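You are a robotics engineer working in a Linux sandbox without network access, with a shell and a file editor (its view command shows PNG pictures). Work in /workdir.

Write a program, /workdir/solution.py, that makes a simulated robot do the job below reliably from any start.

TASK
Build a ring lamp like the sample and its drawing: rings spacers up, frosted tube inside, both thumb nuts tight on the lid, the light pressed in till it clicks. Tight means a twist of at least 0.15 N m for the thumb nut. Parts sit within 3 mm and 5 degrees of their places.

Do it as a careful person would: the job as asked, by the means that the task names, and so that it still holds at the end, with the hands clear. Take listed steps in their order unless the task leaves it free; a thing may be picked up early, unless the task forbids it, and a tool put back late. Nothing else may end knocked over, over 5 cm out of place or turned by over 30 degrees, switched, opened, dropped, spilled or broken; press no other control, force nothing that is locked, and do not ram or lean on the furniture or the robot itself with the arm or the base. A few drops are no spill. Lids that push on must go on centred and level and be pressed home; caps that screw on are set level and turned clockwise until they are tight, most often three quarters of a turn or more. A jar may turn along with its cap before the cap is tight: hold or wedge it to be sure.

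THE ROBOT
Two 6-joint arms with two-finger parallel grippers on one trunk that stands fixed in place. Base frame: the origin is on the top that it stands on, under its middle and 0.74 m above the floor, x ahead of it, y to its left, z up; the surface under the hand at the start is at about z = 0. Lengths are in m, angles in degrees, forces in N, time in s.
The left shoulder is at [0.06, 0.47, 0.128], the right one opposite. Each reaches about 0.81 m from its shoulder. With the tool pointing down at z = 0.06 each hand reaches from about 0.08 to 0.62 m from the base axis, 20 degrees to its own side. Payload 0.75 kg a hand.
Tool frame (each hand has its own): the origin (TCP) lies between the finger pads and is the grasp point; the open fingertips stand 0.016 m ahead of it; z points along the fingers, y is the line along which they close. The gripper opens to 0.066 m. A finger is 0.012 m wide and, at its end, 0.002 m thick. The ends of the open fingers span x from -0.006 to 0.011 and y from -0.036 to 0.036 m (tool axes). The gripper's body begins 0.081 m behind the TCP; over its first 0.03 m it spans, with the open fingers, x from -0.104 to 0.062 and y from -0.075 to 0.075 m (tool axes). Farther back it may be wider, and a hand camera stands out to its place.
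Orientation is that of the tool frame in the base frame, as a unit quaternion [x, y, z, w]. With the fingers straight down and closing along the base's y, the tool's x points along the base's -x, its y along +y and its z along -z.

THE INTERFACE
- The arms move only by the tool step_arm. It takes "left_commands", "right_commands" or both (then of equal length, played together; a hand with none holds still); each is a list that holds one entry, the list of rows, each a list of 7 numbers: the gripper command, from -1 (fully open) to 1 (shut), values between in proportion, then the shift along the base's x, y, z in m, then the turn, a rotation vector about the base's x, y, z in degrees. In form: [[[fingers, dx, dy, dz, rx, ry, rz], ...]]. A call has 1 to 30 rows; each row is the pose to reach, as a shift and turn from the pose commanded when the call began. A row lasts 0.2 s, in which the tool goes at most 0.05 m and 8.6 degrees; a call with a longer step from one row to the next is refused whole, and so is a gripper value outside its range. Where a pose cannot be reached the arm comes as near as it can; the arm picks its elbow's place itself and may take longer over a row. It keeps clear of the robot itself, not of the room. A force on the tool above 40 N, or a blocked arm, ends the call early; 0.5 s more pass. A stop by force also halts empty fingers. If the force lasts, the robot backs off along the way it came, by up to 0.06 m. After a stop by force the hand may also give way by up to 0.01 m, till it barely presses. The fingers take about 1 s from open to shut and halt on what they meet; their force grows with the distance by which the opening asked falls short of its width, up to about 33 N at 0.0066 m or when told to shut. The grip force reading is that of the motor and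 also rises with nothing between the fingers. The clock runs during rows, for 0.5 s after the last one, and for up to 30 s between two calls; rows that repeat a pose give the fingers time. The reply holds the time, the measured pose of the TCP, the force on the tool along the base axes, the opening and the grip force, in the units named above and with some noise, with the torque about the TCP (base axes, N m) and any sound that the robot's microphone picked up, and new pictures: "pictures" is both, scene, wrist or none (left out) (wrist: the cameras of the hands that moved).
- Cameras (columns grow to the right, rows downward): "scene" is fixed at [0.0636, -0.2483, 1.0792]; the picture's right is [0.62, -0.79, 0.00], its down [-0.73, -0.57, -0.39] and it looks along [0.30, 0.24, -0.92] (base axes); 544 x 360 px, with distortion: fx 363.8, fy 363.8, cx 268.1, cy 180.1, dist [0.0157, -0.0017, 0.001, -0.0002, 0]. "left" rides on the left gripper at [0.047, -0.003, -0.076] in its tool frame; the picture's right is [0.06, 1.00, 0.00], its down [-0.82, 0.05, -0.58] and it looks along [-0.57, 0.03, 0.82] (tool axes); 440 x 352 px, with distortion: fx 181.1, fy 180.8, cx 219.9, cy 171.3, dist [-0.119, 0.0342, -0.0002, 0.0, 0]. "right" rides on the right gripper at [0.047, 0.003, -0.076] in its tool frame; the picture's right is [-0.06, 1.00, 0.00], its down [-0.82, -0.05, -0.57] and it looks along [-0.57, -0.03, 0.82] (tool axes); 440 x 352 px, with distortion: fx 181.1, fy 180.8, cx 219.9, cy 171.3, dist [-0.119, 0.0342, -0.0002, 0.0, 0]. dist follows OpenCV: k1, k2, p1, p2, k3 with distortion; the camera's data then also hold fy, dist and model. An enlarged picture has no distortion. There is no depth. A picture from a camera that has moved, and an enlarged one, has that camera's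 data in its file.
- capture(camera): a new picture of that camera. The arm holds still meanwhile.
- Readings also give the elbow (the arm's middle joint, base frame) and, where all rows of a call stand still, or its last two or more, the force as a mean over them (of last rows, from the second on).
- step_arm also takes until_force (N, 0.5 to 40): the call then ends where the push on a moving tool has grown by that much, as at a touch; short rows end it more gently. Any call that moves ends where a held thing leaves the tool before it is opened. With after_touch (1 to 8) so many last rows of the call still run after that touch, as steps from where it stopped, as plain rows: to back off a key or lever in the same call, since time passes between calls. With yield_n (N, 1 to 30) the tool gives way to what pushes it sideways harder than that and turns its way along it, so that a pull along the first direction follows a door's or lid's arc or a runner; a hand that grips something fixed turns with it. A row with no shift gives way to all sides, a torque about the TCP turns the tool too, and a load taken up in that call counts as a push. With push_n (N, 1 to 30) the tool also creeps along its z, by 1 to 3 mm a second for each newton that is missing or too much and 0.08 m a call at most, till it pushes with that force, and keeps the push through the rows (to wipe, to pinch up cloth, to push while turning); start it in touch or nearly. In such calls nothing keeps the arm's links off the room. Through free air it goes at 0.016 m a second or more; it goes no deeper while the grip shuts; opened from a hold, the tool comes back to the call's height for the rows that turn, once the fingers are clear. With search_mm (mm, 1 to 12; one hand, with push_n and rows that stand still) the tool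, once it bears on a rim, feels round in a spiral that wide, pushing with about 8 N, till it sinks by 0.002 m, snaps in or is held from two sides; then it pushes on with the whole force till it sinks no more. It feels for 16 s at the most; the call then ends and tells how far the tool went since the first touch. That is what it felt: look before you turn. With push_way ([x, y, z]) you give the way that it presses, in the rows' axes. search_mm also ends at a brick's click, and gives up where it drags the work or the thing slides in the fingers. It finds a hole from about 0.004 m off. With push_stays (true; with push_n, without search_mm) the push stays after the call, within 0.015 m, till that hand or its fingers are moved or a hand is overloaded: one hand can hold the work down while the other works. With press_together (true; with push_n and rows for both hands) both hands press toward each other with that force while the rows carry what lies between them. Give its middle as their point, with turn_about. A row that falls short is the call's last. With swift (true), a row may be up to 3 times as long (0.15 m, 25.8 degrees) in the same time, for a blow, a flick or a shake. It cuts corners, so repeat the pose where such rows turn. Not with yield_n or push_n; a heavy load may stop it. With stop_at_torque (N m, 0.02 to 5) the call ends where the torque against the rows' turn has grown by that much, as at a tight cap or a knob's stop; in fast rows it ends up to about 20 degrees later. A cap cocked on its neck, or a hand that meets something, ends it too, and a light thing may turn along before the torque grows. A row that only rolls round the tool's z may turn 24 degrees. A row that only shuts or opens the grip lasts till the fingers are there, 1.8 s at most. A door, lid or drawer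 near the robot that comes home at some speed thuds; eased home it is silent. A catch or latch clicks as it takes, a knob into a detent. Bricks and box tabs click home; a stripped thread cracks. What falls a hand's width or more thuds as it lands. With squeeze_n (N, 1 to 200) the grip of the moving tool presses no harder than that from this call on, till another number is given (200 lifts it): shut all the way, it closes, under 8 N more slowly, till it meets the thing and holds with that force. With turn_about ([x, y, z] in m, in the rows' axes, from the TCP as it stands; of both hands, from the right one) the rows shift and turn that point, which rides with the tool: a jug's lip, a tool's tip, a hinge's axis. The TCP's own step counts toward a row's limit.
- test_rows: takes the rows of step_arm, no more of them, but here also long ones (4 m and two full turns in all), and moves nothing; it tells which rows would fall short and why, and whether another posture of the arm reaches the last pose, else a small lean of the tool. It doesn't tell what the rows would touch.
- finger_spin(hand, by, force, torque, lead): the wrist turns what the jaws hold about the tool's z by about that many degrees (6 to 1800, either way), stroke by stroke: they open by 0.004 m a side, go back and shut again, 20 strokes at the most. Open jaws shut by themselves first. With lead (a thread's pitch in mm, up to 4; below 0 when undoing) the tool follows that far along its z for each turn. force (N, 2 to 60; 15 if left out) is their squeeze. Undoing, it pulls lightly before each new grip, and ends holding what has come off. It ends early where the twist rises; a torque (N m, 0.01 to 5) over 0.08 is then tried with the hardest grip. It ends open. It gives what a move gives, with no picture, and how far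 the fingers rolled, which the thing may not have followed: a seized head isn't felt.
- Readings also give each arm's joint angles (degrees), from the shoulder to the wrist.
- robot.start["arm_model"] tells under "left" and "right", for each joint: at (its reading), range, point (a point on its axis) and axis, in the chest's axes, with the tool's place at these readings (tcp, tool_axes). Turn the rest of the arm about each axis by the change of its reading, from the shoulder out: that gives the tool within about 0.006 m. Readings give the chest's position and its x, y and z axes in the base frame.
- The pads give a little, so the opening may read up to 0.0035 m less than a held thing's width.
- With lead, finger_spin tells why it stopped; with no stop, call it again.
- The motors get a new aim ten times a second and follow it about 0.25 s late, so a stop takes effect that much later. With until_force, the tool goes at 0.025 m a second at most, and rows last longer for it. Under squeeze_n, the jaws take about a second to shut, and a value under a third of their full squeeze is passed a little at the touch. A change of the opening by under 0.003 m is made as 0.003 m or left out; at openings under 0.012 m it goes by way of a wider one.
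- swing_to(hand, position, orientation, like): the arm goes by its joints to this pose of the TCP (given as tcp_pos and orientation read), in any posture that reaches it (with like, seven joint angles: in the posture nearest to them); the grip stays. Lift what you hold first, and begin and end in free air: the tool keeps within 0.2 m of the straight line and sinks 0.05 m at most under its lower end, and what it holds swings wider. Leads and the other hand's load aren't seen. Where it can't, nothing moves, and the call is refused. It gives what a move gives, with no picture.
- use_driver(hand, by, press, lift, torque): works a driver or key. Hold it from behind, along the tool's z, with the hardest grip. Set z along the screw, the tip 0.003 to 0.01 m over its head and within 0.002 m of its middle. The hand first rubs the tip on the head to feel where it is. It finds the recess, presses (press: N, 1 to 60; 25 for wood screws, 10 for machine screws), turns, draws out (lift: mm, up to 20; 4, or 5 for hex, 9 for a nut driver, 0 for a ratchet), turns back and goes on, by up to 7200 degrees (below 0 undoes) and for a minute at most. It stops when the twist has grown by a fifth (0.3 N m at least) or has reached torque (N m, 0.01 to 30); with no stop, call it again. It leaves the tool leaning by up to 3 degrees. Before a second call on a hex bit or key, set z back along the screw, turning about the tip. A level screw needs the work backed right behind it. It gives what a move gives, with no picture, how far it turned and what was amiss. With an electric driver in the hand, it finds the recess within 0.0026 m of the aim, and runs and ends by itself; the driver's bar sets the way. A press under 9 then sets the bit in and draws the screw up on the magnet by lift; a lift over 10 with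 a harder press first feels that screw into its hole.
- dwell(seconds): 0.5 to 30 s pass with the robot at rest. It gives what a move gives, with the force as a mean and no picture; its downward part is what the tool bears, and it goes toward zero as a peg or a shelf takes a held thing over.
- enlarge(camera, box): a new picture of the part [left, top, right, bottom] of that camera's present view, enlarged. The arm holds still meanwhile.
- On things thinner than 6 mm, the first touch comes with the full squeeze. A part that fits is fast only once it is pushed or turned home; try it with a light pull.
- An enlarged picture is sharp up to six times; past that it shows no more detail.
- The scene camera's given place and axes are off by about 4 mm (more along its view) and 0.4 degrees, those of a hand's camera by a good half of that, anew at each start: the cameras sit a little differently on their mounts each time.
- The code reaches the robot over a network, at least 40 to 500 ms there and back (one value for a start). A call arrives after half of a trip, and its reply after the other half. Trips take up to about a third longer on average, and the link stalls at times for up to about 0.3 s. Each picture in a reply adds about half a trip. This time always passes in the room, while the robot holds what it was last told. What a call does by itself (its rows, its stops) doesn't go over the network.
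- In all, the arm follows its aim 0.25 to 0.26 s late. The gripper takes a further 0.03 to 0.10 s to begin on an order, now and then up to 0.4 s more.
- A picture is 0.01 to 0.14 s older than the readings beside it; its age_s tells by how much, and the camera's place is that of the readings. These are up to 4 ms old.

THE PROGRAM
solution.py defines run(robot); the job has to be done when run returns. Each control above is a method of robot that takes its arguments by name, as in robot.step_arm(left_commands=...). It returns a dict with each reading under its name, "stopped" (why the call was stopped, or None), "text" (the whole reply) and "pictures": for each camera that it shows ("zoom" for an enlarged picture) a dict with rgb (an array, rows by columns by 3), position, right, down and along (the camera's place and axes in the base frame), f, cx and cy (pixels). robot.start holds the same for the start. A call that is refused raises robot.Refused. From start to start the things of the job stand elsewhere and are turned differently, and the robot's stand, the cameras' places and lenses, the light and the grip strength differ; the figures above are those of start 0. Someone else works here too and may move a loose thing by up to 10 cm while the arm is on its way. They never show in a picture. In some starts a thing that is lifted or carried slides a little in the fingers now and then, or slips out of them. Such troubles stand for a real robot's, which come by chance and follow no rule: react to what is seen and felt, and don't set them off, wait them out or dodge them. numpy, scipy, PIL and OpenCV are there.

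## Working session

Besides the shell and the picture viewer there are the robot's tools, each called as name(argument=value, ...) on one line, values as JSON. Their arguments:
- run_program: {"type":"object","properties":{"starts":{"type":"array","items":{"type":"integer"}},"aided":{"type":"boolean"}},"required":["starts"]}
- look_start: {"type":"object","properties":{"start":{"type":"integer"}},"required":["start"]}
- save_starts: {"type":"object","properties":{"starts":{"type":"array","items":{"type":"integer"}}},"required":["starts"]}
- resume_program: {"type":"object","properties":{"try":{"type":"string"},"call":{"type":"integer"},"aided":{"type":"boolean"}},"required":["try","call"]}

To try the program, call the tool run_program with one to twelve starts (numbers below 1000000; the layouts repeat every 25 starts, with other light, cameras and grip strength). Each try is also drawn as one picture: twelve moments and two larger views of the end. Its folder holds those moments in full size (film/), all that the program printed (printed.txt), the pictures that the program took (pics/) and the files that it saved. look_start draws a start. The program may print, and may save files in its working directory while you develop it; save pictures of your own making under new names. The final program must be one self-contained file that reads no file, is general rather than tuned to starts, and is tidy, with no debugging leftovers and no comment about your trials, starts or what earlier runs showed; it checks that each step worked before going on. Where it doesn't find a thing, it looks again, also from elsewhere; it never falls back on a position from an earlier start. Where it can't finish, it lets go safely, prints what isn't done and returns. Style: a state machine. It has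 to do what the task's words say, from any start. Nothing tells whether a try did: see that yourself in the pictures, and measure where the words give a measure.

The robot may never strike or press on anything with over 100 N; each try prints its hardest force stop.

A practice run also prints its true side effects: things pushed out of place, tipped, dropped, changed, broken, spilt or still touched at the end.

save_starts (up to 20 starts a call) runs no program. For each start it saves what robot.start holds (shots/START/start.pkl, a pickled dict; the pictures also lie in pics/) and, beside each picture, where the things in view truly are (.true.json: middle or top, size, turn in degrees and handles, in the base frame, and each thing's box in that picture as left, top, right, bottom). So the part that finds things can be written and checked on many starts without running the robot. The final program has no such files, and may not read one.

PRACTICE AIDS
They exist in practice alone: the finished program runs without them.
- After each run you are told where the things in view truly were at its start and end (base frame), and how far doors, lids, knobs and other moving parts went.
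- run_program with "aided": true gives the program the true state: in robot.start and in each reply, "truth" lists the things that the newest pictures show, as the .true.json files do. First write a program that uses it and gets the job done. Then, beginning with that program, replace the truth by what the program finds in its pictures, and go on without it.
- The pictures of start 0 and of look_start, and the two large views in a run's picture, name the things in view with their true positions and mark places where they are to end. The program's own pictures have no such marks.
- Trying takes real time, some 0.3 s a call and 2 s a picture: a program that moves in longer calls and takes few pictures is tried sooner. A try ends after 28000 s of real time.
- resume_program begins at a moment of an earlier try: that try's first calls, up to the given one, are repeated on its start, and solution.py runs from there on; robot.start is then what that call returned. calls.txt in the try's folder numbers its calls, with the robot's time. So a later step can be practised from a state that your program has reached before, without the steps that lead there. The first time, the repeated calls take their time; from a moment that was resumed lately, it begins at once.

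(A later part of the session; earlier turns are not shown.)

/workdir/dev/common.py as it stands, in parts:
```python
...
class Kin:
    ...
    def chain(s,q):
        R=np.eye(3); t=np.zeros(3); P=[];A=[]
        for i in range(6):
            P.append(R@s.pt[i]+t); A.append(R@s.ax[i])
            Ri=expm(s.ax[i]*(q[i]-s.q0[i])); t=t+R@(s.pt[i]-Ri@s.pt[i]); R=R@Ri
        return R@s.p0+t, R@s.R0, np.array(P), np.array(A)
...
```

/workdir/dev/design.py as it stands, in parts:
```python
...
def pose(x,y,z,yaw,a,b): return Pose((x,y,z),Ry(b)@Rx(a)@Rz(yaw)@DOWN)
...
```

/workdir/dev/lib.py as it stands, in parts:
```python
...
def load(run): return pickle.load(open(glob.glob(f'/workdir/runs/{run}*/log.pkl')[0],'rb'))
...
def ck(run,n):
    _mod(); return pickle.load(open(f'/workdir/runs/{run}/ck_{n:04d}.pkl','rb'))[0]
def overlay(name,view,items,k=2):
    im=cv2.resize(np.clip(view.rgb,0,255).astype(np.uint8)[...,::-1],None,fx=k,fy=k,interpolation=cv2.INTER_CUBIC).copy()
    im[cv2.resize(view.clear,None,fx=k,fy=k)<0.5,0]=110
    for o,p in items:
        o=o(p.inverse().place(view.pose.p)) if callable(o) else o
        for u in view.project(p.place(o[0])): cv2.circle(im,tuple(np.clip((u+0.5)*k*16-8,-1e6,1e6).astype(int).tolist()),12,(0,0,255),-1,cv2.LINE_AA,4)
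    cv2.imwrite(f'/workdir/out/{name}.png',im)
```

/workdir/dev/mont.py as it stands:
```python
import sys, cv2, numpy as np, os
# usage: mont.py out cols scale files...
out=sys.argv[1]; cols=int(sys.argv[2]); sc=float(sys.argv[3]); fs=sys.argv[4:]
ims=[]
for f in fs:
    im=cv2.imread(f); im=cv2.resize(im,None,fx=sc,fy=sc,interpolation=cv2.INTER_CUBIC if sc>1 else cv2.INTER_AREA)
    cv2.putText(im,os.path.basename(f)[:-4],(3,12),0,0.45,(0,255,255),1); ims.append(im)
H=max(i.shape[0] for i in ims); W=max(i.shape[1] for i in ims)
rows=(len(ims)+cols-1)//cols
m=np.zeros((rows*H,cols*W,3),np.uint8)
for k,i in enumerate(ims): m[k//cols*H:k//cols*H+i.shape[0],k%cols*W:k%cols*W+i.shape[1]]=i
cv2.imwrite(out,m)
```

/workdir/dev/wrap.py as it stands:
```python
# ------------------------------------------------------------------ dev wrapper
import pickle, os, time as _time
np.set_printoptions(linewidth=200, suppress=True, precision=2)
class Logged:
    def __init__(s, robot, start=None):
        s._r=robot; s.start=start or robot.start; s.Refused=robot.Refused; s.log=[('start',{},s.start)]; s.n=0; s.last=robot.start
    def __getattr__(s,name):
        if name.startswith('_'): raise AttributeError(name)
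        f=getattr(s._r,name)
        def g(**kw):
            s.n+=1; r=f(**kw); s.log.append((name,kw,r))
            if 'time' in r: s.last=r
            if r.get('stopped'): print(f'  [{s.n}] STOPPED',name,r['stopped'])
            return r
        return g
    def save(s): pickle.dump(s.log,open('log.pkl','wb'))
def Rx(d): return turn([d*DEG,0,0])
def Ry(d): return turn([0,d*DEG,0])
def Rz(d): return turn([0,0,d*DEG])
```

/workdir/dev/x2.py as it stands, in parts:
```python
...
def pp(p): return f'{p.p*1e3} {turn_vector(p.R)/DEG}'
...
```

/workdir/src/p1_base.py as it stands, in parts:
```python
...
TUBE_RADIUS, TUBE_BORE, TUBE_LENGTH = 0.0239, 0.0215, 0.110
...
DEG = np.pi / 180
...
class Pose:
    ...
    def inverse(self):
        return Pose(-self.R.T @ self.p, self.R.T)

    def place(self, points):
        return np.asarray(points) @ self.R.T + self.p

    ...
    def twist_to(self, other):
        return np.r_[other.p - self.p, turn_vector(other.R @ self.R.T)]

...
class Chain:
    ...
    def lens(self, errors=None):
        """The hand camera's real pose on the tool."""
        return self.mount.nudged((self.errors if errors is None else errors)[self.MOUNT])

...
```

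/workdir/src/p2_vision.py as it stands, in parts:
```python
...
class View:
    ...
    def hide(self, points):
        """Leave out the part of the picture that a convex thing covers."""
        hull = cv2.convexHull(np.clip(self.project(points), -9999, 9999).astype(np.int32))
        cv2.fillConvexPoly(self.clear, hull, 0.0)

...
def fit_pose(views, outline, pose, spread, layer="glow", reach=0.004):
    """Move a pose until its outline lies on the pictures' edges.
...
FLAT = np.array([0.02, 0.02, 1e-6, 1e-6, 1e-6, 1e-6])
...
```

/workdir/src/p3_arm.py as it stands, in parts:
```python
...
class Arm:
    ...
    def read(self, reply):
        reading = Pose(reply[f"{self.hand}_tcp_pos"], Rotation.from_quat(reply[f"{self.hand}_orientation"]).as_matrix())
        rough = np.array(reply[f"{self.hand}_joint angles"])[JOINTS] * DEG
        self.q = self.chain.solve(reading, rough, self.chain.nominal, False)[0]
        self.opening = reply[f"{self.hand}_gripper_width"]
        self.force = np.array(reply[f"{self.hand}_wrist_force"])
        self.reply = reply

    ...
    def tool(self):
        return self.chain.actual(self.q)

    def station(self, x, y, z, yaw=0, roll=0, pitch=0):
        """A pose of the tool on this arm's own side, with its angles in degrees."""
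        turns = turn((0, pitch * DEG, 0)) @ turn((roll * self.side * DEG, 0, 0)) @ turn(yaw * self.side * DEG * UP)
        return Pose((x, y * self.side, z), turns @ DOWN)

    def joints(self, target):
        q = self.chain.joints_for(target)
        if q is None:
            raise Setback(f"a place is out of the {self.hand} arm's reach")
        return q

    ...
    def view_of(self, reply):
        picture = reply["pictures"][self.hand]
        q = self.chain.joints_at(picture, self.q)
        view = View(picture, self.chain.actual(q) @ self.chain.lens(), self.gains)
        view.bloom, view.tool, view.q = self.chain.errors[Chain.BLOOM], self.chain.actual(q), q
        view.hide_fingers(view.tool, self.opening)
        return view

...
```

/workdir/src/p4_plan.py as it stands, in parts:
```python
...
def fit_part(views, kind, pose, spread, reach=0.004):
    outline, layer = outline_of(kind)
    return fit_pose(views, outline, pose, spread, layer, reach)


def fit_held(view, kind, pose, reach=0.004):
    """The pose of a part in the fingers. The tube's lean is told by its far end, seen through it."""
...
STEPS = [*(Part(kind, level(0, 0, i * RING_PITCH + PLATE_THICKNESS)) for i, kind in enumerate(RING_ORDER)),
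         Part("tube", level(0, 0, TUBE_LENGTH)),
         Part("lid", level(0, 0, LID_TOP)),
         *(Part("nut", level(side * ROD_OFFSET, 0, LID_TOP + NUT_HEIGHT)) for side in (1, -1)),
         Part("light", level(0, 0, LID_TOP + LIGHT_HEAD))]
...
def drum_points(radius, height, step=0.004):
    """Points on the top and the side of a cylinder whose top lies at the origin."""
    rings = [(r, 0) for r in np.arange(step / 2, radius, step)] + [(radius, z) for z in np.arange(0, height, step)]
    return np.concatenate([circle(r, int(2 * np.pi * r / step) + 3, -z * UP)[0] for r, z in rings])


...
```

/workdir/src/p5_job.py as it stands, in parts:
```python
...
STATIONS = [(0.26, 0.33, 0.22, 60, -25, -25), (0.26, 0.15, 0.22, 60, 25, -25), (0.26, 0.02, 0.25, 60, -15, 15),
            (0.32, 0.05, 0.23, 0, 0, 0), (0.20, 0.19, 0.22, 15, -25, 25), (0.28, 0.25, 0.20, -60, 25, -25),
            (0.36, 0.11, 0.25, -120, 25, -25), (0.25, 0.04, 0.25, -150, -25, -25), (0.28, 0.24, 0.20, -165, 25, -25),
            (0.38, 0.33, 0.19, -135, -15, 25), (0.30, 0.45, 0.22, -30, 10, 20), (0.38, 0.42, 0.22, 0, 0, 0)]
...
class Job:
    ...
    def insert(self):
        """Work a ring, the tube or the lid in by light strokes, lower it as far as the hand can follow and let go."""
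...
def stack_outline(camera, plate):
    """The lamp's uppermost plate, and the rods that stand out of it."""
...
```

View /workdir/start0/pics/000_scene.png

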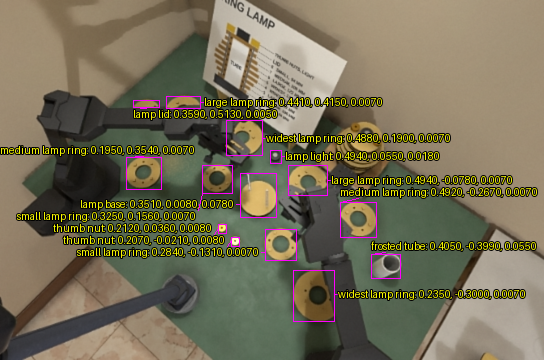

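```bash
cd /workdir && cat dev/lib.py && python - <<'E'
import pickle,sys
sys.path.insert(0,'dev')
log=pickle.load(open('runs/020_start8/log.pkl','rb'))
for i,(n,kw,r) in enumerate(log):
    if r.get('truth'):
        t=[x for x in r['truth'] if 'tube' in x.get('name','') or 'base' in x.get('name','')]
        print(i+208,n,t)
E
tail -5 runs/020_start8/calls.txt
```

```text
import glob,sys,pickle,time
exec(''.join(open(f).read() for f in sorted(glob.glob('/workdir/src/p*.py')))+open('/workdir/dev/wrap.py').read()+open('/workdir/dev/x2.py').read())
def load(run): return pickle.load(open(glob.glob(f'/workdir/runs/{run}*/log.pkl')[0],'rb'))
def reading(r,h): return Pose(r[h+'_tcp_pos'],Rotation.from_quat(r[h+'_orientation']).as_matrix())
def qof(c,r,h): return c.solve(reading(r,h),np.array(r[h+'_joint angles'])[JOINTS]*DEG,c.nominal,False)[0]
def ck(run,n):
    _mod(); return pickle.load(open(f'/workdir/runs/{run}/ck_{n:04d}.pkl','rb'))[0]
def overlay(name,view,items,k=2):
    im=cv2.resize(np.clip(view.rgb,0,255).astype(np.uint8)[...,::-1],None,fx=k,fy=k,interpolation=cv2.INTER_CUBIC).copy()
    im[cv2.resize(view.clear,None,fx=k,fy=k)<0.5,0]=110
    for o,p in items:
        o=o(p.inverse().place(view.pose.p)) if callable(o) else o
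        for u in view.project(p.place(o[0])): cv2.circle(im,tuple(np.clip((u+0.5)*k*16-8,-1e6,1e6).astype(int).tolist()),12,(0,0,255),-1,cv2.LINE_AA,4)
    cv2.imwrite(f'/workdir/out/{name}.png',im)
208 start [{'name': 'lamp base', 'centre': [0.368, 0.035, 0.078], 'size': [0.112, 0.112, 0.156], 'yaw': -92.0, 'tilt': 0, 'foot_top_z': [0.0, 0.156]}, {'name': 'frosted tube', 'centre': [0.41, -0.469, 0.055], 'size': [0.048, 0.048, 0.11], 'yaw': -96.0, 'tilt': 0, 'foot_top_z': [0.0, 0.11]}]
209 step_arm [{'name': 'lamp base', 'centre': [0.368, 0.035, 0.078], 'size': [0.112, 0.112, 0.156], 'yaw': -92.0, 'tilt': 0, 'foot_top_z': [0.0, 0.156]}, {'name': 'frosted tube', 'centre': [0.41, -0.469, 0.055], 'size': [0.048, 0.048, 0.11], 'yaw': -96.0, 'tilt': 0, 'foot_top_z': [0.0, 0.11]}]
210 swing_to [{'name': 'lamp base', 'centre': [0.368, 0.035, 0.078], 'size': [0.112, 0.112, 0.156], 'yaw': -92.0, 'tilt': 0, 'foot_top_z': [0.0, 0.156]}, {'name': 'frosted tube', 'centre': [0.41, -0.469, 0.055], 'size': [0.048, 0.048, 0.11], 'yaw': -96.0, 'tilt': 0, 'foot_top_z': [0.0, 0.11]}]
211 step_arm [{'name': 'lamp base', 'centre': [0.368, 0.035, 0.078], 'size': [0.112, 0.112, 0.156], 'yaw': -92.0, 'tilt': 0, 'foot_top_z': [0.0, 0.156]}, {'name': 'frosted tube', 'centre': [0.41, -0.469, 0.055], 'size': [0.048, 0.048, 0.11], 'yaw': -96.0, 'tilt': 0, 'foot_top_z': [0.0, 0.11]}]
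212 step_arm [{'name': 'lamp base', 'centre': [0.368, 0.035, 0.078], 'size': [0.112, 0.112, 0.156], 'yaw': -92.0, 'tilt': 0, 'foot_top_z': [0.0, 0.156]}, {'name': 'frosted tube', 'centre': [0.41, -0.469, 0.055], 'size': [0.048, 0.048, 0.11], 'yaw': -96.0, 'tilt': 0, 'foot_top_z': [0.0, 0.11]}]
213 step_arm [{'name': 'lamp base', 'centre': [0.368, 0.035, 0.078], 'size': [0.112, 0.112, 0.156], 'yaw': -92.0, 'tilt': 0, 'foot_top_z': [0.0, 0.156]}, {'name': 'frosted tube', 'centre': [0.41, -0.469, 0.055], 'size': [0.048, 0.048, 0.11], 'yaw': -96.0, 'tilt': 0, 'foot_top_z': [0.0, 0.11]}]
214 step_arm [{'name': 'lamp base', 'centre': [0.368, 0.035, 0.078], 'size': [0.112, 0.112, 0.156], 'yaw': -92.0, 'tilt': 0, 'foot_top_z': [0.0, 0.156]}, {'name': 'frosted tube', 'centre': [0.41, -0.469, 0.055], 'size': [0.048, 0.048, 0.11], 'yaw': -96.0, 'tilt': 0, 'foot_top_z': [0.0, 0.11]}]
215 step_arm [{'name': 'lamp base', 'centre': [0.368, 0.035, 0.078], 'size': [0.112, 0.112, 0.156], 'yaw': -92.0, 'tilt': 0, 'foot_top_z': [0.0, 0.156]}, {'name': 'frosted tube', 'centre': [0.41, -0.469, 0.055], 'size': [0.048, 0.048, 0.11], 'yaw': -96.0, 'tilt': 0, 'foot_top_z': [0.0, 0.11]}]
216 step_arm [{'name': 'lamp base', 'centre': [0.368, 0.035, 0.078], 'size': [0.112, 0.112, 0.156], 'yaw': -92.0, 'tilt': 0, 'foot_top_z': [0.0, 0.156]}, {'name': 'frosted tube', 'centre': [0.41, -0.469, 0.055], 'size': [0.048, 0.048, 0.11], 'yaw': -96.0, 'tilt': 0, 'foot_top_z': [0.0, 0.11]}]
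217 step_arm [{'name': 'lamp base', 'centre': [0.368, 0.035, 0.078], 'size': [0.112, 0.112, 0.156], 'yaw': -92.0, 'tilt': 0, 'foot_top_z': [0.0, 0.156]}, {'name': 'frosted tube', 'centre': [0.41, -0.469, 0.055], 'size': [0.048, 0.048, 0.11], 'yaw': -96.0, 'tilt': 0, 'foot_top_z': [0.0, 0.11]}]
218 step_arm [{'name': 'lamp base', 'centre': [0.368, 0.035, 0.078], 'size': [0.112, 0.112, 0.156], 'yaw': -92.0, 'tilt': 0, 'foot_top_z': [0.0, 0.156]}, {'name': 'frosted tube', 'centre': [0.41, -0.469, 0.055], 'size': [0.048, 0.048, 0.11], 'yaw': -96.0, 'tilt': 0, 'foot_top_z': [0.0, 0.11]}]
219 step_arm [{'name': 'lamp base', 'centre': [0.368, 0.035, 0.078], 'size': [0.112, 0.112, 0.156], 'yaw': -92.0, 'tilt': 0, 'foot_top_z': [0.0, 0.156]}, {'name': 'frosted tube', 'centre': [0.409, -0.469, 0.055], 'size': [0.048, 0.048, 0.11], 'yaw': -96.0, 'tilt': 0, 'foot_top_z': [0.0, 0.11]}]
220 step_arm [{'name': 'lamp base', 'centre': [0.368, 0.035, 0.078], 'size': [0.112, 0.112, 0.156], 'yaw': -92.0, 'tilt': 0, 'foot_top_z': [0.0, 0.156]}, {'name': 'frosted tube', 'centre': [0.404, -0.47, 0.065], 'size': [0.048, 0.048, 0.11], 'yaw': -97.0, 'tilt': 1, 'foot_top_z': [0.01, 0.121]}]
221 step_arm [{'name': 'lamp base', 'centre': [0.368, 0.035, 0.078], 'size': [0.112, 0.112, 0.156], 'yaw': -92.0, 'tilt': 0, 'foot_top_z': [0.0, 0.156]}, {'name': 'frosted tube', 'centre': [0.41, -0.468, 0.238], 'size': [0.048, 0.048, 0.11], 'yaw': -97.0, 'tilt': 1, 'foot_top_z': [0.183, 0.293]}]
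222 step_arm [{'name': 'lamp base', 'centre': [0.368, 0.035, 0.078], 'size': [0.112, 0.112, 0.156], 'yaw': -92.0, 'tilt': 0, 'foot_top_z': [0.0, 0.156]}, {'name': 'frosted tube', 'centre': [0.367, -0.203, 0.225], 'size': [0.048, 0.048, 0.11], 'yaw': 149.0, 'tilt': 33, 'foot_top_z': [0.165, 0.284]}]
223 step_arm [{'name': 'lamp base', 'centre': [0.368, 0.035, 0.078], 'size': [0.112, 0.112, 0.156], 'yaw': -92.0, 'tilt': 0, 'foot_top_z': [0.0, 0.156]}, {'name': 'frosted tube', 'centre': [0.311, -0.065, 0.212], 'size': [0.048, 0.048, 0.11], 'yaw': 97.0, 'tilt': 0, 'foot_top_z': [0.157, 0.267]}]
224 step_arm [{'name': 'lamp base', 'centre': [0.368, 0.035, 0.078], 'size': [0.112, 0.112, 0.156], 'yaw': -92.0, 'tilt': 0, 'foot_top_z': [0.0, 0.156]}, {'name': 'frosted tube', 'centre': [0.369, 0.029, 0.215], 'size': [0.048, 0.048, 0.11], 'yaw': 97.0, 'tilt': 0, 'foot_top_z': [0.16, 0.27]}]
225 step_arm [{'name': 'lamp base', 'centre': [0.368, 0.035, 0.078], 'size': [0.112, 0.112, 0.156], 'yaw': -92.0, 'tilt': 0, 'foot_top_z': [0.0, 0.156]}, {'name': 'frosted tube', 'centre': [0.373, 0.033, 0.19], 'size': [0.048, 0.048, 0.11], 'yaw': 97.0, 'tilt': 0, 'foot_top_z': [0.135, 0.245]}]
226 step_arm [{'name': 'lamp base', 'centre': [0.368, 0.035, 0.078], 'size': [0.112, 0.112, 0.156], 'yaw': -92.0, 'tilt': 0, 'foot_top_z': [0.0, 0.156]}, {'name': 'frosted tube', 'centre': [0.37, 0.035, 0.198], 'size': [0.048, 0.048, 0.11], 'yaw': 97.0, 'tilt': 0, 'foot_top_z': [0.142, 0.253]}]
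227 step_arm [{'name': 'lamp base', 'centre': [0.368, 0.035, 0.078], 'size': [0.112, 0.112, 0.156], 'yaw': -92.0, 'tilt': 0, 'foot_top_z': [0.0, 0.156]}, {'name': 'frosted tube', 'centre': [0.369, 0.035, 0.176], 'size': [0.048, 0.048, 0.11], 'yaw': 98.0, 'tilt': 0, 'foot_top_z': [0.121, 0.232]}]
228 step_arm [{'name': 'lamp base', 'centre': [0.368, 0.035, 0.078], 'size': [0.112, 0.112, 0.156], 'yaw': -92.0, 'tilt': 0, 'foot_top_z': [0.0, 0.156]}, {'name': 'frosted tube', 'centre': [0.369, 0.035, 0.162], 'size': [0.048, 0.048, 0.11], 'yaw': 98.0, 'tilt': 0, 'foot_top_z': [0.107, 0.217]}]
229 step_arm [{'name': 'lamp base', 'centre': [0.368, 0.035, 0.078], 'size': [0.112, 0.112, 0.156], 'yaw': -92.0, 'tilt': 0, 'foot_top_z': [0.0, 0.156]}, {'name': 'frosted tube', 'centre': [0.369, 0.034, 0.149], 'size': [0.048, 0.048, 0.11], 'yaw': 97.0, 'tilt': 0, 'foot_top_z': [0.094, 0.204]}]
230 step_arm [{'name': 'lamp base', 'centre': [0.368, 0.035, 0.078], 'size': [0.112, 0.112, 0.156], 'yaw': -92.0, 'tilt': 0, 'foot_top_z': [0.0, 0.156]}, {'name': 'frosted tube', 'centre': [0.369, 0.034, 0.137], 'size': [0.048, 0.048, 0.11], 'yaw': 97.0, 'tilt': 0, 'foot_top_z': [0.082, 0.192]}]
231 step_arm [{'name': 'lamp base', 'centre': [0.368, 0.035, 0.078], 'size': [0.112, 0.112, 0.156], 'yaw': -92.0, 'tilt': 0, 'foot_top_z': [0.0, 0.156]}, {'name': 'frosted tube', 'centre': [0.369, 0.034, 0.131], 'size': [0.048, 0.048, 0.11], 'yaw': 97.0, 'tilt': 1, 'foot_top_z': [0.076, 0.186]}]
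232 step_arm [{'name': 'lamp base', 'centre': [0.368, 0.035, 0.078], 'size': [0.112, 0.112, 0.156], 'yaw': -92.0, 'tilt': 0, 'foot_top_z': [0.0, 0.156]}, {'name': 'frosted tube', 'centre': [0.369, 0.035, 0.127], 'size': [0.048, 0.048, 0.11], 'yaw': 97.0, 'tilt': 1, 'foot_top_z': [0.072, 0.182]}]
233 step_arm [{'name': 'lamp base', 'centre': [0.368, 0.035, 0.078], 'size': [0.112, 0.112, 0.156], 'yaw': -92.0, 'tilt': 0, 'foot_top_z': [0.0, 0.156]}, {'name': 'frosted tube', 'centre': [0.369, 0.034, 0.126], 'size': [0.048, 0.048, 0.11], 'yaw': 97.0, 'tilt': 1, 'foot_top_z': [0.071, 0.181]}]
234 step_arm [{'name': 'lamp base', 'centre': [0.368, 0.035, 0.078], 'size': [0.112, 0.112, 0.156], 'yaw': -92.0, 'tilt': 0, 'foot_top_z': [0.0, 0.156]}, {'name': 'frosted tube', 'centre': [0.37, 0.036, 0.132], 'size': [0.048, 0.048, 0.11], 'yaw': 97.0, 'tilt': 1, 'foot_top_z': [0.076, 0.187]}]
235 step_arm [{'name': 'lamp base', 'centre': [0.368, 0.035, 0.078], 'size': [0.112, 0.112, 0.156], 'yaw': -92.0, 'tilt': 0, 'foot_top_z': [0.0, 0.156]}, {'name': 'frosted tube', 'centre': [0.369, 0.036, 0.131], 'size': [0.048, 0.048, 0.11], 'yaw': 97.0, 'tilt': 2, 'foot_top_z': [0.075, 0.187]}]
236 step_arm [{'name': 'lamp base', 'centre': [0.368, 0.035, 0.078], 'size': [0.112, 0.112, 0.156], 'yaw': -92.0, 'tilt': 0, 'foot_top_z': [0.0, 0.156]}, {'name': 'frosted tube', 'centre': [0.368, 0.033, 0.141], 'size': [0.048, 0.048, 0.11], 'yaw': 97.0, 'tilt': 3, 'foot_top_z': [0.084, 0.197]}]
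237 step_arm [{'name': 'lamp base', 'centre': [0.368, 0.035, 0.078], 'size': [0.112, 0.112, 0.156], 'yaw': -92.0, 'tilt': 0, 'foot_top_z': [0.0, 0.156]}, {'name': 'frosted tube', 'centre': [0.37, 0.036, 0.132], 'size': [0.048, 0.048, 0.11], 'yaw': 95.0, 'tilt': 1, 'foot_top_z': [0.076, 0.187]}]
238 step_arm [{'name': 'lamp base', 'centre': [0.368, 0.035, 0.078], 'size': [0.112, 0.112, 0.156], 'yaw': -92.0, 'tilt': 0, 'foot_top_z': [0.0, 0.156]}, {'name': 'frosted tube', 'centre': [0.37, 0.035, 0.132], 'size': [0.048, 0.048, 0.11], 'yaw': 95.0, 'tilt': 1, 'foot_top_z': [0.076, 0.187]}]
239 step_arm [{'name': 'lamp base', 'centre': [0.368, 0.035, 0.078], 'size': [0.112, 0.112, 0.156], 'yaw': -92.0, 'tilt': 0, 'foot_top_z': [0.0, 0.156]}, {'name': 'frosted tube', 'centre': [0.37, 0.036, 0.131], 'size': [0.048, 0.048, 0.11], 'yaw': 94.0, 'tilt': 1, 'foot_top_z': [0.076, 0.187]}]
240 step_arm [{'name': 'lamp base', 'centre': [0.368, 0.035, 0.078], 'size': [0.112, 0.112, 0.156], 'yaw': -92.0, 'tilt': 0, 'foot_top_z': [0.0, 0.156]}, {'name': 'frosted tube', 'centre': [0.368, 0.033, 0.14], 'size': [0.048, 0.048, 0.11], 'yaw': 94.0, 'tilt': 2, 'foot_top_z': [0.084, 0.196]}]
241 step_arm [{'name': 'lamp base', 'centre': [0.368, 0.035, 0.078], 'size': [0.112, 0.112, 0.156], 'yaw': -92.0, 'tilt': 0, 'foot_top_z': [0.0, 0.156]}, {'name': 'frosted tube', 'centre': [0.37, 0.035, 0.131], 'size': [0.048, 0.048, 0.11], 'yaw': 93.0, 'tilt': 1, 'foot_top_z': [0.076, 0.187]}]
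242 step_arm [{'name': 'lamp base', 'centre': [0.368, 0.035, 0.078], 'size': [0.112, 0.112, 0.156], 'yaw': -92.0, 'tilt': 0, 'foot_top_z': [0.0, 0.156]}, {'name': 'frosted tube', 'centre': [0.37, 0.034, 0.132], 'size': [0.048, 0.048, 0.11], 'yaw': 92.0, 'tilt': 1, 'foot_top_z': [0.076, 0.187]}]
243 step_arm [{'name': 'lamp base', 'centre': [0.368, 0.035, 0.078], 'size': [0.112, 0.112, 0.156], 'yaw': -92.0, 'tilt': 0, 'foot_top_z': [0.0, 0.156]}, {'name': 'frosted tube', 'centre': [0.369, 0.036, 0.131], 'size': [0.048, 0.048, 0.11], 'yaw': 92.0, 'tilt': 2, 'foot_top_z': [0.075, 0.187]}]
244 step_arm [{'name': 'lamp base', 'centre': [0.368, 0.035, 0.078], 'size': [0.112, 0.112, 0.156], 'yaw': -92.0, 'tilt': 0, 'foot_top_z': [0.0, 0.156]}, {'name': 'frosted tube', 'centre': [0.367, 0.033, 0.142], 'size': [0.048, 0.048, 0.11], 'yaw': 93.0, 'tilt': 1, 'foot_top_z': [0.086, 0.198]}]
245 step_arm [{'name': 'lamp base', 'centre': [0.368, 0.035, 0.078], 'size': [0.112, 0.112, 0.156], 'yaw': -92.0, 'tilt': 0, 'foot_top_z': [0.0, 0.156]}, {'name': 'frosted tube', 'centre': [0.37, 0.035, 0.131], 'size': [0.048, 0.048, 0.11], 'yaw': 91.0, 'tilt': 1, 'foot_top_z': [0.076, 0.187]}]
246 step_arm [{'name': 'lamp base', 'centre': [0.368, 0.035, 0.078], 'size': [0.112, 0.112, 0.156], 'yaw': -92.0, 'tilt': 0, 'foot_top_z': [0.0, 0.156]}, {'name': 'frosted tube', 'centre': [0.37, 0.034, 0.132], 'size': [0.048, 0.048, 0.11], 'yaw': 90.0, 'tilt': 1, 'foot_top_z': [0.076, 0.187]}]
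247 step_arm [{'name': 'lamp base', 'centre': [0.368, 0.035, 0.078], 'size': [0.112, 0.112, 0.156], 'yaw': -92.0, 'tilt': 0, 'foot_top_z': [0.0, 0.156]}, {'name': 'frosted tube', 'centre': [0.37, 0.035, 0.131], 'size': [0.048, 0.048, 0.11], 'yaw': 90.0, 'tilt': 2, 'foot_top_z': [0.075, 0.188]}]
248 step_arm [{'name': 'lamp base', 'centre': [0.368, 0.035, 0.078], 'size': [0.112, 0.112, 0.156], 'yaw': -92.0, 'tilt': 0, 'foot_top_z': [0.0, 0.156]}, {'name': 'frosted tube', 'centre': [0.368, 0.033, 0.142], 'size': [0.048, 0.048, 0.11], 'yaw': 91.0, 'tilt': 2, 'foot_top_z': [0.086, 0.199]}]
249 step_arm [{'name': 'lamp base', 'centre': [0.368, 0.035, 0.078], 'size': [0.112, 0.112, 0.156], 'yaw': -92.0, 'tilt': 0, 'foot_top_z': [0.0, 0.156]}, {'name': 'frosted tube', 'centre': [0.37, 0.035, 0.131], 'size': [0.048, 0.048, 0.11], 'yaw': 92.0, 'tilt': 2, 'foot_top_z': [0.075, 0.187]}]
250 step_arm [{'name': 'lamp base', 'centre': [0.368, 0.035, 0.078], 'size': [0.112, 0.112, 0.156], 'yaw': -92.0, 'tilt': 0, 'foot_top_z': [0.0, 0.156]}, {'name': 'frosted tube', 'centre': [0.37, 0.035, 0.132], 'size': [0.048, 0.048, 0.11], 'yaw': 90.0, 'tilt': 0, 'foot_top_z': [0.077, 0.187]}]
251 step_arm [{'name': 'lamp base', 'centre': [0.368, 0.035, 0.078], 'size': [0.112, 0.112, 0.156], 'yaw': -92.0, 'tilt': 0, 'foot_top_z': [0.0, 0.156]}, {'name': 'frosted tube', 'centre': [0.371, 0.034, 0.132], 'size': [0.048, 0.048, 0.11], 'yaw': 89.0, 'tilt': 1, 'foot_top_z': [0.076, 0.187]}]
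252 step_arm [{'name': 'lamp base', 'centre': [0.368, 0.035, 0.078], 'size': [0.112, 0.112, 0.156], 'yaw': -92.0, 'tilt': 0, 'foot_top_z': [0.0, 0.156]}, {'name': 'frosted tube', 'centre': [0.368, 0.033, 0.142], 'size': [0.048, 0.048, 0.11], 'yaw': 89.0, 'tilt': 1, 'foot_top_z': [0.087, 0.198]}]
253 step_arm [{'name': 'lamp base', 'centre': [0.368, 0.035, 0.078], 'size': [0.112, 0.112, 0.156], 'yaw': -92.0, 'tilt': 0, 'foot_top_z': [0.0, 0.156]}, {'name': 'frosted tube', 'centre': [0.37, 0.034, 0.131], 'size': [0.048, 0.048, 0.11], 'yaw': 90.0, 'tilt': 1, 'foot_top_z': [0.076, 0.187]}]
254 step_arm [{'name': 'lamp base', 'centre': [0.368, 0.035, 0.078], 'size': [0.112, 0.112, 0.156], 'yaw': -92.0, 'tilt': 0, 'foot_top_z': [0.0, 0.156]}, {'name': 'frosted tube', 'centre': [0.37, 0.035, 0.132], 'size': [0.048, 0.048, 0.11], 'yaw': 90.0, 'tilt': 2, 'foot_top_z': [0.076, 0.187]}]
255 step_arm [{'name': 'lamp base', 'centre': [0.368, 0.035, 0.078], 'size': [0.112, 0.112, 0.156], 'yaw': -92.0, 'tilt': 0, 'foot_top_z': [0.0, 0.156]}, {'name': 'frosted tube', 'centre': [0.37, 0.035, 0.131], 'size': [0.048, 0.048, 0.11], 'yaw': 89.0, 'tilt': 1, 'foot_top_z': [0.076, 0.187]}]
256 step_arm [{'name': 'lamp base', 'centre': [0.368, 0.035, 0.078], 'size': [0.112, 0.112, 0.156], 'yaw': -92.0, 'tilt': 0, 'foot_top_z': [0.0, 0.156]}, {'name': 'frosted tube', 'centre': [0.368, 0.033, 0.142], 'size': [0.048, 0.048, 0.11], 'yaw': 89.0, 'tilt': 2, 'foot_top_z': [0.086, 0.198]}]
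257 step_arm [{'name': 'lamp base', 'centre': [0.368, 0.035, 0.078], 'size': [0.112, 0.112, 0.156], 'yaw': -92.0, 'tilt': 0, 'foot_top_z': [0.0, 0.156]}, {'name': 'frosted tube', 'centre': [0.37, 0.034, 0.131], 'size': [0.048, 0.048, 0.11], 'yaw': 88.0, 'tilt': 1, 'foot_top_z': [0.076, 0.187]}]
258 step_arm [{'name': 'lamp base', 'centre': [0.368, 0.035, 0.078], 'size': [0.112, 0.112, 0.156], 'yaw': -92.0, 'tilt': 0, 'foot_top_z': [0.0, 0.156]}, {'name': 'frosted tube', 'centre': [0.37, 0.035, 0.131], 'size': [0.048, 0.048, 0.11], 'yaw': 90.0, 'tilt': 2, 'foot_top_z': [0.075, 0.187]}]
259 step_arm [{'name': 'lamp base', 'centre': [0.368, 0.035, 0.078], 'size': [0.112, 0.112, 0.156], 'yaw': -92.0, 'tilt': 0, 'foot_top_z': [0.0, 0.156]}, {'name': 'frosted tube', 'centre': [0.37, 0.034, 0.132], 'size': [0.048, 0.048, 0.11], 'yaw': 89.0, 'tilt': 1, 'foot_top_z': [0.076, 0.187]}]
260 step_arm [{'name': 'lamp base', 'centre': [0.368, 0.035, 0.078], 'size': [0.112, 0.112, 0.156], 'yaw': -92.0, 'tilt': 0, 'foot_top_z': [0.0, 0.156]}, {'name': 'frosted tube', 'centre': [0.368, 0.032, 0.141], 'size': [0.048, 0.048, 0.11], 'yaw': 90.0, 'tilt': 2, 'foot_top_z': [0.085, 0.198]}]
261 step_arm [{'name': 'lamp base', 'centre': [0.368, 0.035, 0.078], 'size': [0.112, 0.112, 0.156], 'yaw': -92.0, 'tilt': 0, 'foot_top_z': [0.0, 0.156]}, {'name': 'frosted tube', 'centre': [0.37, 0.036, 0.132], 'size': [0.048, 0.048, 0.11], 'yaw': 88.0, 'tilt': 2, 'foot_top_z': [0.076, 0.187]}]
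262 step_arm [{'name': 'lamp base', 'centre': [0.368, 0.035, 0.078], 'size': [0.112, 0.112, 0.156], 'yaw': -92.0, 'tilt': 0, 'foot_top_z': [0.0, 0.156]}, {'name': 'frosted tube', 'centre': [0.369, 0.034, 0.127], 'size': [0.048, 0.048, 0.11], 'yaw': 89.0, 'tilt': 1, 'foot_top_z': [0.071, 0.182]}]
263 step_arm [{'name': 'lamp base', 'centre': [0.368, 0.035, 0.078], 'size': [0.112, 0.112, 0.156], 'yaw': -92.0, 'tilt': 0, 'foot_top_z': [0.0, 0.156]}, {'name': 'frosted tube', 'centre': [0.37, 0.035, 0.132], 'size': [0.048, 0.048, 0.11], 'yaw': 90.0, 'tilt': 1, 'foot_top_z': [0.076, 0.187]}]
264 step_arm [{'name': 'lamp base', 'centre': [0.368, 0.035, 0.078], 'size': [0.112, 0.112, 0.156], 'yaw': -92.0, 'tilt': 0, 'foot_top_z': [0.0, 0.156]}, {'name': 'frosted tube', 'centre': [0.368, 0.033, 0.139], 'size': [0.048, 0.048, 0.11], 'yaw': 90.0, 'tilt': 1, 'foot_top_z': [0.083, 0.194]}]
265 step_arm [{'name': 'lamp base', 'centre': [0.368, 0.035, 0.078], 'size': [0.112, 0.112, 0.156], 'yaw': -92.0, 'tilt': 0, 'foot_top_z': [0.0, 0.156]}, {'name': 'frosted tube', 'centre': [0.37, 0.036, 0.132], 'size': [0.048, 0.048, 0.11], 'yaw': 89.0, 'tilt': 1, 'foot_top_z': [0.076, 0.187]}]
261 742.7 s step_arm
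262 745.5 s step_arm
263 748.3 s step_arm
264 750.5 s step_arm
265 752.8 s step_arm
```

```bash
cd /workdir && cat > dev/u1.py <<'E'
exec(open('/workdir/dev/lib.py').read())
job=ck('020_start8',221); log=load('020_start8'); print('lamp',pp(job.lamp)); print('held',pp(job.held))
j0=ck('020_start8',208); print('lamp before',pp(j0.lamp))
arm=job.plan.arm
print([ (x['name'],x['centre'],x['tilt']) for x in log[0][2]['truth']])
arm.read(log[223-208][2]); v=arm.view_of(log[223-208][2]); f=fit_held(v,'tube',v.tool@job.held); held=v.tool.inverse()@f.pose
for i,(n,kw,r) in enumerate(log):
    if i+208<221 or i+208>240: continue
    arm.read(r); P=arm.tool@held
    t=[x for x in r['truth'] if 'tube' in x['name']][0]
    print(i+208, P.place((0,0,-0.055))*1e3, np.array(t['centre'])*1e3, round(P.tilt/DEG,1), t['tilt'], P.R[:2,2]/DEG)
E
python dev/u1.py; python dev/mont.py out/z.png 2 1 runs/020_start8/o0212_lamp8_0.jpg runs/020_start8/o0212_lamp8_1.jpg runs/020_start8/o0223_held8.jpg runs/020_start8/o0236_held8.jpg
```

```text
lamp [368.02  36.01  26.  ] [ 0.   -0.   88.75]
held [ 4.15 -0.    0.5 ] [-110.46  110.29  -29.36]
lamp before [367.38  35.36  26.  ] [ 0.   -0.   87.87]
[('lamp base', [0.368, 0.035, 0.078], 0), ('frosted tube', [0.41, -0.469, 0.055], 0), ('small lamp ring', [0.369, 0.035, 0.131], 0), ('medium lamp ring', [0.368, 0.035, 0.047], 0), ('large lamp ring', [0.369, 0.036, 0.103], 0), ('widest lamp ring', [0.368, 0.035, 0.075], 0), ('widest lamp ring', [0.369, 0.036, 0.089], 0), ('large lamp ring', [0.368, 0.036, 0.061], 0), ('medium lamp ring', [0.368, 0.035, 0.117], 0), ('small lamp ring', [0.369, 0.036, 0.033], 0), ('thumb nut', [0.192, 0.061, 0.008], 0), ('thumb nut', [0.24, -0.044, 0.008], 0), ('lamp light', [0.477, -0.015, 0.018], 0), ('large engraved plate',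 [0.195, -0.78, 0.064], 90), ('large drilled plate', [0.327, -0.78, 0.057], 0)]
221 [ 410.38 -467.66  239.23] [ 410. -468.  238.] 0.6 1 [-0.63  0.08]
222 [ 364.83 -202.    225.34] [ 367. -203.  225.] 32.9 33 [-26.88  15.62]
223 [309.48 -62.7  213.87] [311. -65. 212.] 0.4 0 [0.29 0.23]
224 [367.63  31.35 216.82] [369.  29. 215.] 0.5 0 [ 0.35 -0.4 ]
225 [371.4   34.64 191.34] [373.  33. 190.] 0.5 0 [0.12 0.44]
226 [368.25  36.93 199.22] [370.  35. 198.] 0.1 0 [-0.04 -0.12]
227 [367.57  36.56 178.17] [369.  35. 176.] 0.2 0 [0.15 0.19]
228 [367.72  36.85 163.55] [369.  35. 162.] 0.2 0 [0.12 0.22]
229 [367.06  36.13 150.37] [369.  34. 149.] 0.2 0 [ 0.03 -0.22]
230 [367.53  35.71 138.26] [369.  34. 137.] 0.2 0 [-0.08 -0.2 ]
231 [367.13  35.86 132.37] [369.  34. 131.] 0.3 1 [-0.21 -0.25]
232 [367.55  36.35 128.39] [369.  35. 127.] 0.6 1 [-0.38 -0.47]
233 [367.57  36.4  127.68] [369.  34. 126.] 0.5 1 [-0.29 -0.4 ]
234 [368.28  38.15 133.04] [370.  36. 132.] 1.0 1 [-0.37 -0.91]
235 [367.06  36.49 132.75] [369.  36. 131.] 0.2 2 [ 0.17 -0.04]
236 [364.68  32.47 142.16] [368.  33. 141.] 1.2 3 [0.7  0.98]
237 [368.45  37.94 132.9 ] [370.  36. 132.] 0.5 1 [-0.01 -0.55]
238 [368.14  36.34 132.75] [370.  35. 132.] 0.1 1 [-0.01 -0.11]
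239 [368.04  37.65 132.56] [370.  36. 131.] 0.0 1 [-0.04  0.01]
240 [365.16  32.6  141.45] [368.  33. 140.] 1.3 2 [0.36 1.29]
```

View /workdir/out/z.png

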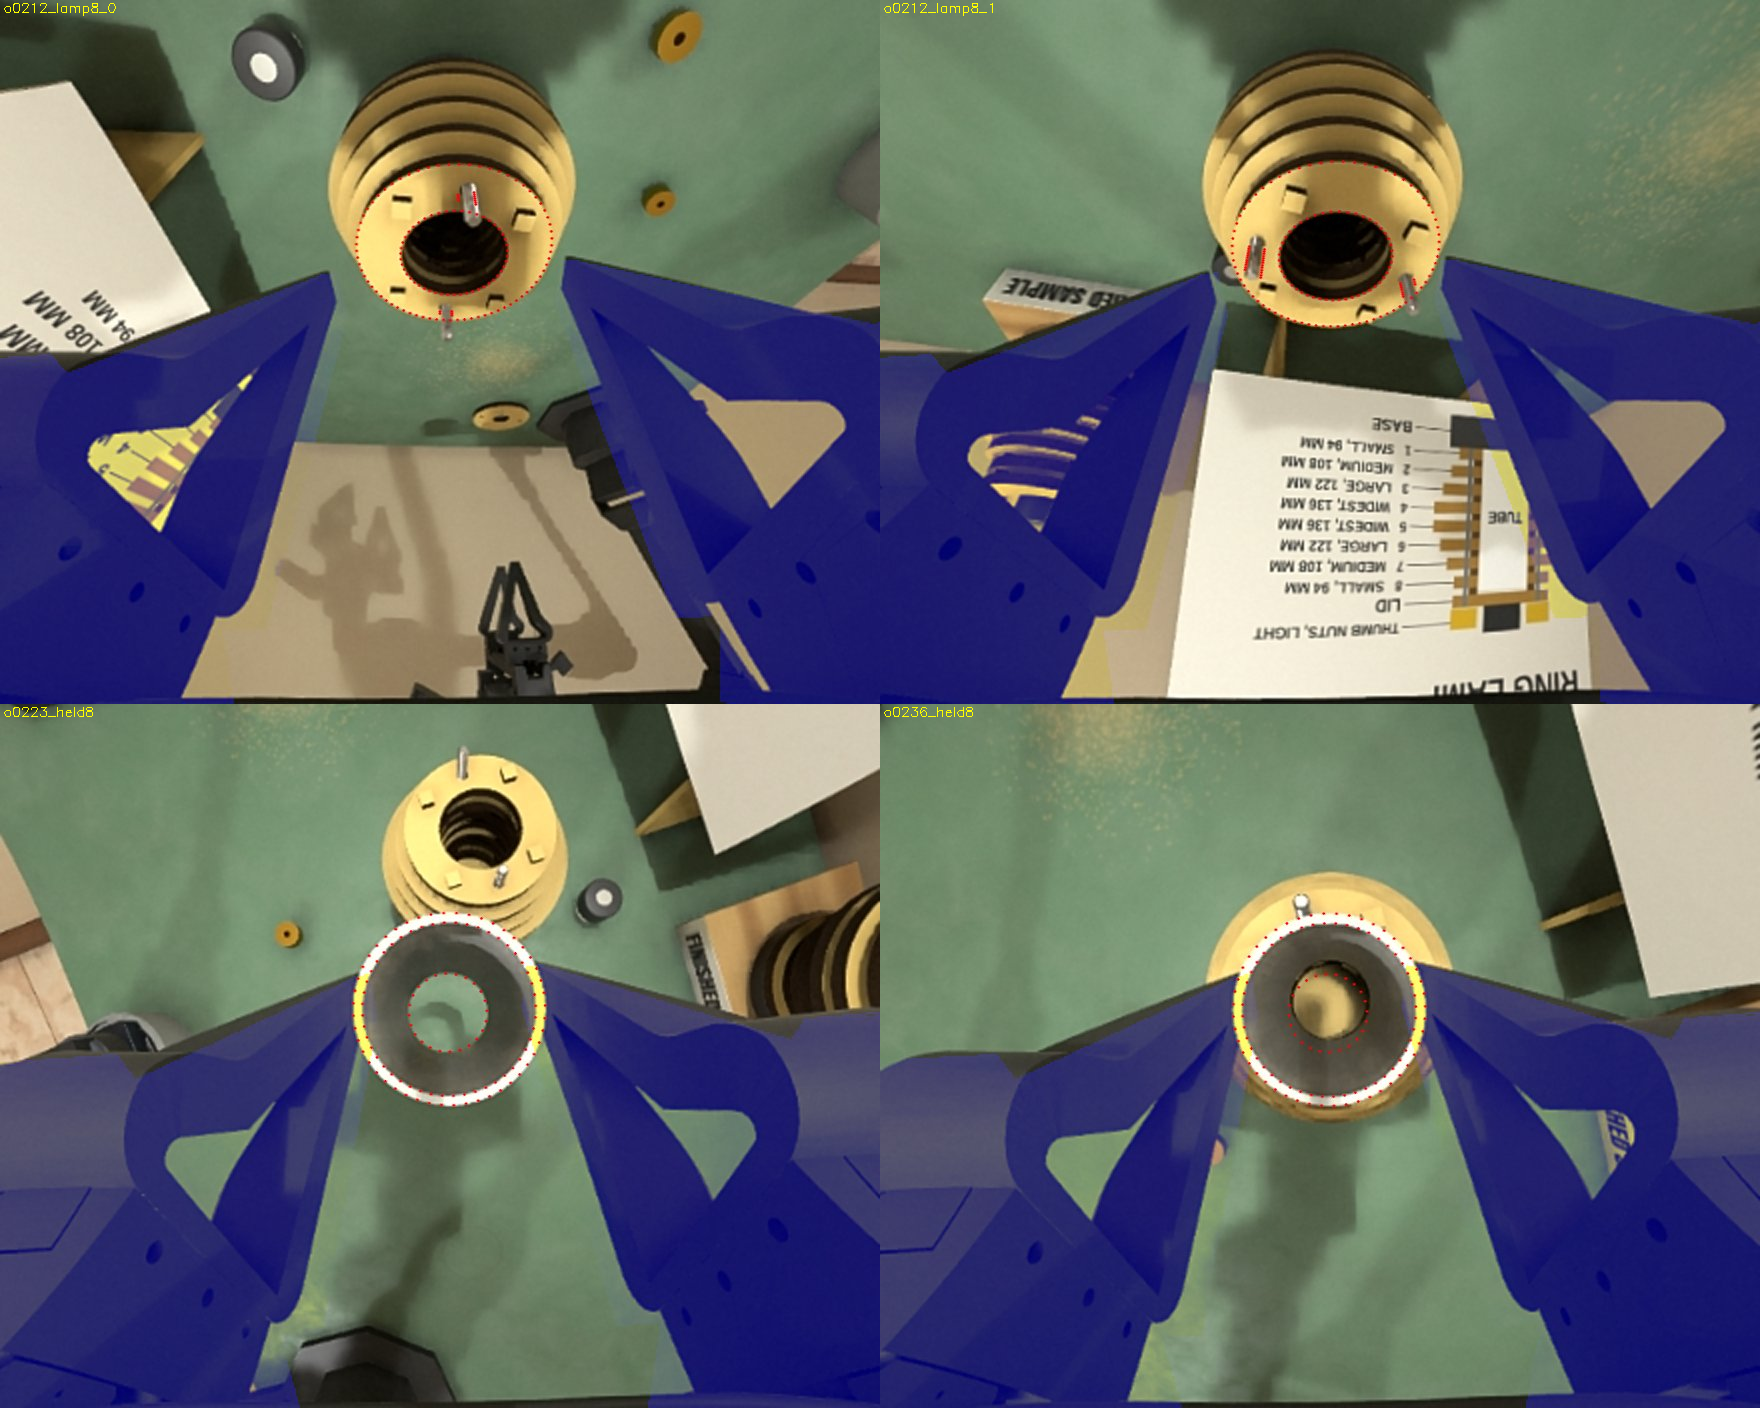

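```bash
cd /workdir && cat > dev/u2.py <<'E'
exec(open('/workdir/dev/lib.py').read())
job=ck('020_start8',221); log=load('020_start8'); print('lamp',pp(job.lamp))
arm=job.plan.arm
arm.read(log[223-208][2]); v=arm.view_of(log[223-208][2]); f=fit_held(v,'tube',v.tool@job.held)
v.hide(f.pose.place(drum_points(TUBE_RADIUS+0.002,TUBE_LENGTH)))
o=lambda c: stack_outline(c,STEPS[7])
for sp in (FLAT,[0.02,0.02,0.002,1e-6,1e-6,1e-6],[0.02,0.02,0.02,1e-6,1e-6,1e-6]):
    g=fit_pose([v],o,job.lamp,sp); print(pp(g.pose),g.share,g.count)
overlay('z',v,[(o,g.pose)],3)
print(arm.chain.errors[:18].reshape(3,6)/DEG)
E
python dev/u2.py
```

```text
lamp [368.02  36.01  26.  ] [ 0.   -0.   88.75]
[368.15  35.91  26.  ] [ 0.   -0.   88.75] 0.7412587412587412 106
[368.54  36.6   24.65] [ 0.   -0.   88.75] 0.7132867132867133 102
[368.56  36.66  24.55] [ 0.   -0.   88.75] 0.7272727272727273 104
[[-0.01 -0.58  0.51  0.33 -0.69 -3.77]
 [-0.02  0.02 -0.    0.05 -0.02  0.  ]
 [ 0.    0.   -0.01  0.02  0.   -0.02]]
```

```bash
cd /workdir && cat > dev/u3.py <<'E'
exec(open('/workdir/dev/lib.py').read())
job=ck('020_start8',221); log=load('020_start8')
arm=job.plan.arm
arm.read(log[223-208][2]); r=log[223-208][2]; v=arm.view_of(r); f=fit_held(v,'tube',v.tool@job.held)
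print(r['pictures']['right']['age_s'], v.tool.twist_to(arm.tool)*U, pp(v.pose), v.tool.R)
print('tube',pp(f.pose), f.pose.place((0,0,-.11))*1e3)
for p in job.loose:
    if p.kind in('nut','light'):
        g=fit_part([v],p.kind,p.pose,FLAT); print(p.kind,p.pose.p*1e3,g.pose.p*1e3,g.share,g.count)
print([(x['name'],x['centre']) for x in r['truth']])
print(arm.chain.errors[18:]*1e3, pp(arm.chain.lens()), pp(arm.chain.mount))
print(arm.q/DEG)
for st in STATIONS: print(arm.joints(arm.station(*st))/DEG)
E
python dev/u3.py
```

```text
0.05 [-0.22  1.49  0.55 -0.03  0.2   0.1 ] [309.29 -64.63 358.02] [172.37 -30.59  -3.15] [[ 0.25  0.96  0.15]
 [ 0.83 -0.29  0.47]
 [ 0.5   0.01 -0.87]]
tube [309.98 -63.98 268.33] [  0.1    0.31 162.94] [309.79 -64.37 158.33]
nut [191.43  60.96  16.  ] [191.9   60.84  16.  ] 0.573170731707317 47
nut [239.41 -44.06  16.  ] [239.41 -44.06  16.  ] 0.0 0
light [476.17 -15.01  36.  ] [476.37 -15.    36.  ] 0.9239130434782609 85
[('lamp base', [0.368, 0.035, 0.078]), ('frosted tube', [0.311, -0.065, 0.212]), ('small lamp ring', [0.369, 0.035, 0.131]), ('medium lamp ring', [0.368, 0.035, 0.047]), ('large lamp ring', [0.369, 0.036, 0.103]), ('widest lamp ring', [0.368, 0.035, 0.075]), ('widest lamp ring', [0.369, 0.036, 0.089]), ('large lamp ring', [0.368, 0.036, 0.061]), ('medium lamp ring', [0.368, 0.035, 0.117]), ('small lamp ring', [0.369, 0.036, 0.033]), ('thumb nut', [0.192, 0.061, 0.008]), ('thumb nut', [0.24, -0.044, 0.008]), ('lamp light', [0.477, -0.015, 0.018])]
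[ -0.02   0.47   0.49   1.21   7.56  -0.     0.14  -2.23  -2.17  -2.06   3.41   0.25 204.08] [ 47.98  -0.27 -78.05] [-26.85 -28.37  90.41] [ 47.85   1.97 -75.88] [-26.92 -28.6   90.32]
[ 54.93   4.16  82.59   8.83  65.56 163.57]
[ 24.47 -43.59 133.77  14.92  58.71  78.04]
[ 73.26  13.03  81.67 -30.81 103.77 140.36]
[ 58.13  24.1   54.84  19.8   95.95 126.69]
[ 58.46  30.54  45.54  -0.72 104.55  62.09]
[ 42.32 -11.74 111.22  34.5   82.69  61.15]
[ 65.02  -2.56 105.5  -32.44  92.58  17.64]
[ 63.52  30.58  48.6  -35.45 111.6  -56.98]
[ 72.16   1.25  91.4  -17.25  56.86 -74.32]
[ 65.73  -0.91 103.59 -32.32  93.13 -86.9 ]
[  12.43   10.95   87.78   19.81  102.25 -115.  ]
[ 10.12  -8.54 103.84  -7.15 106.39 -18.49]
[ 8.9  -6.54 98.85 -0.46 88.11 12.65]
```

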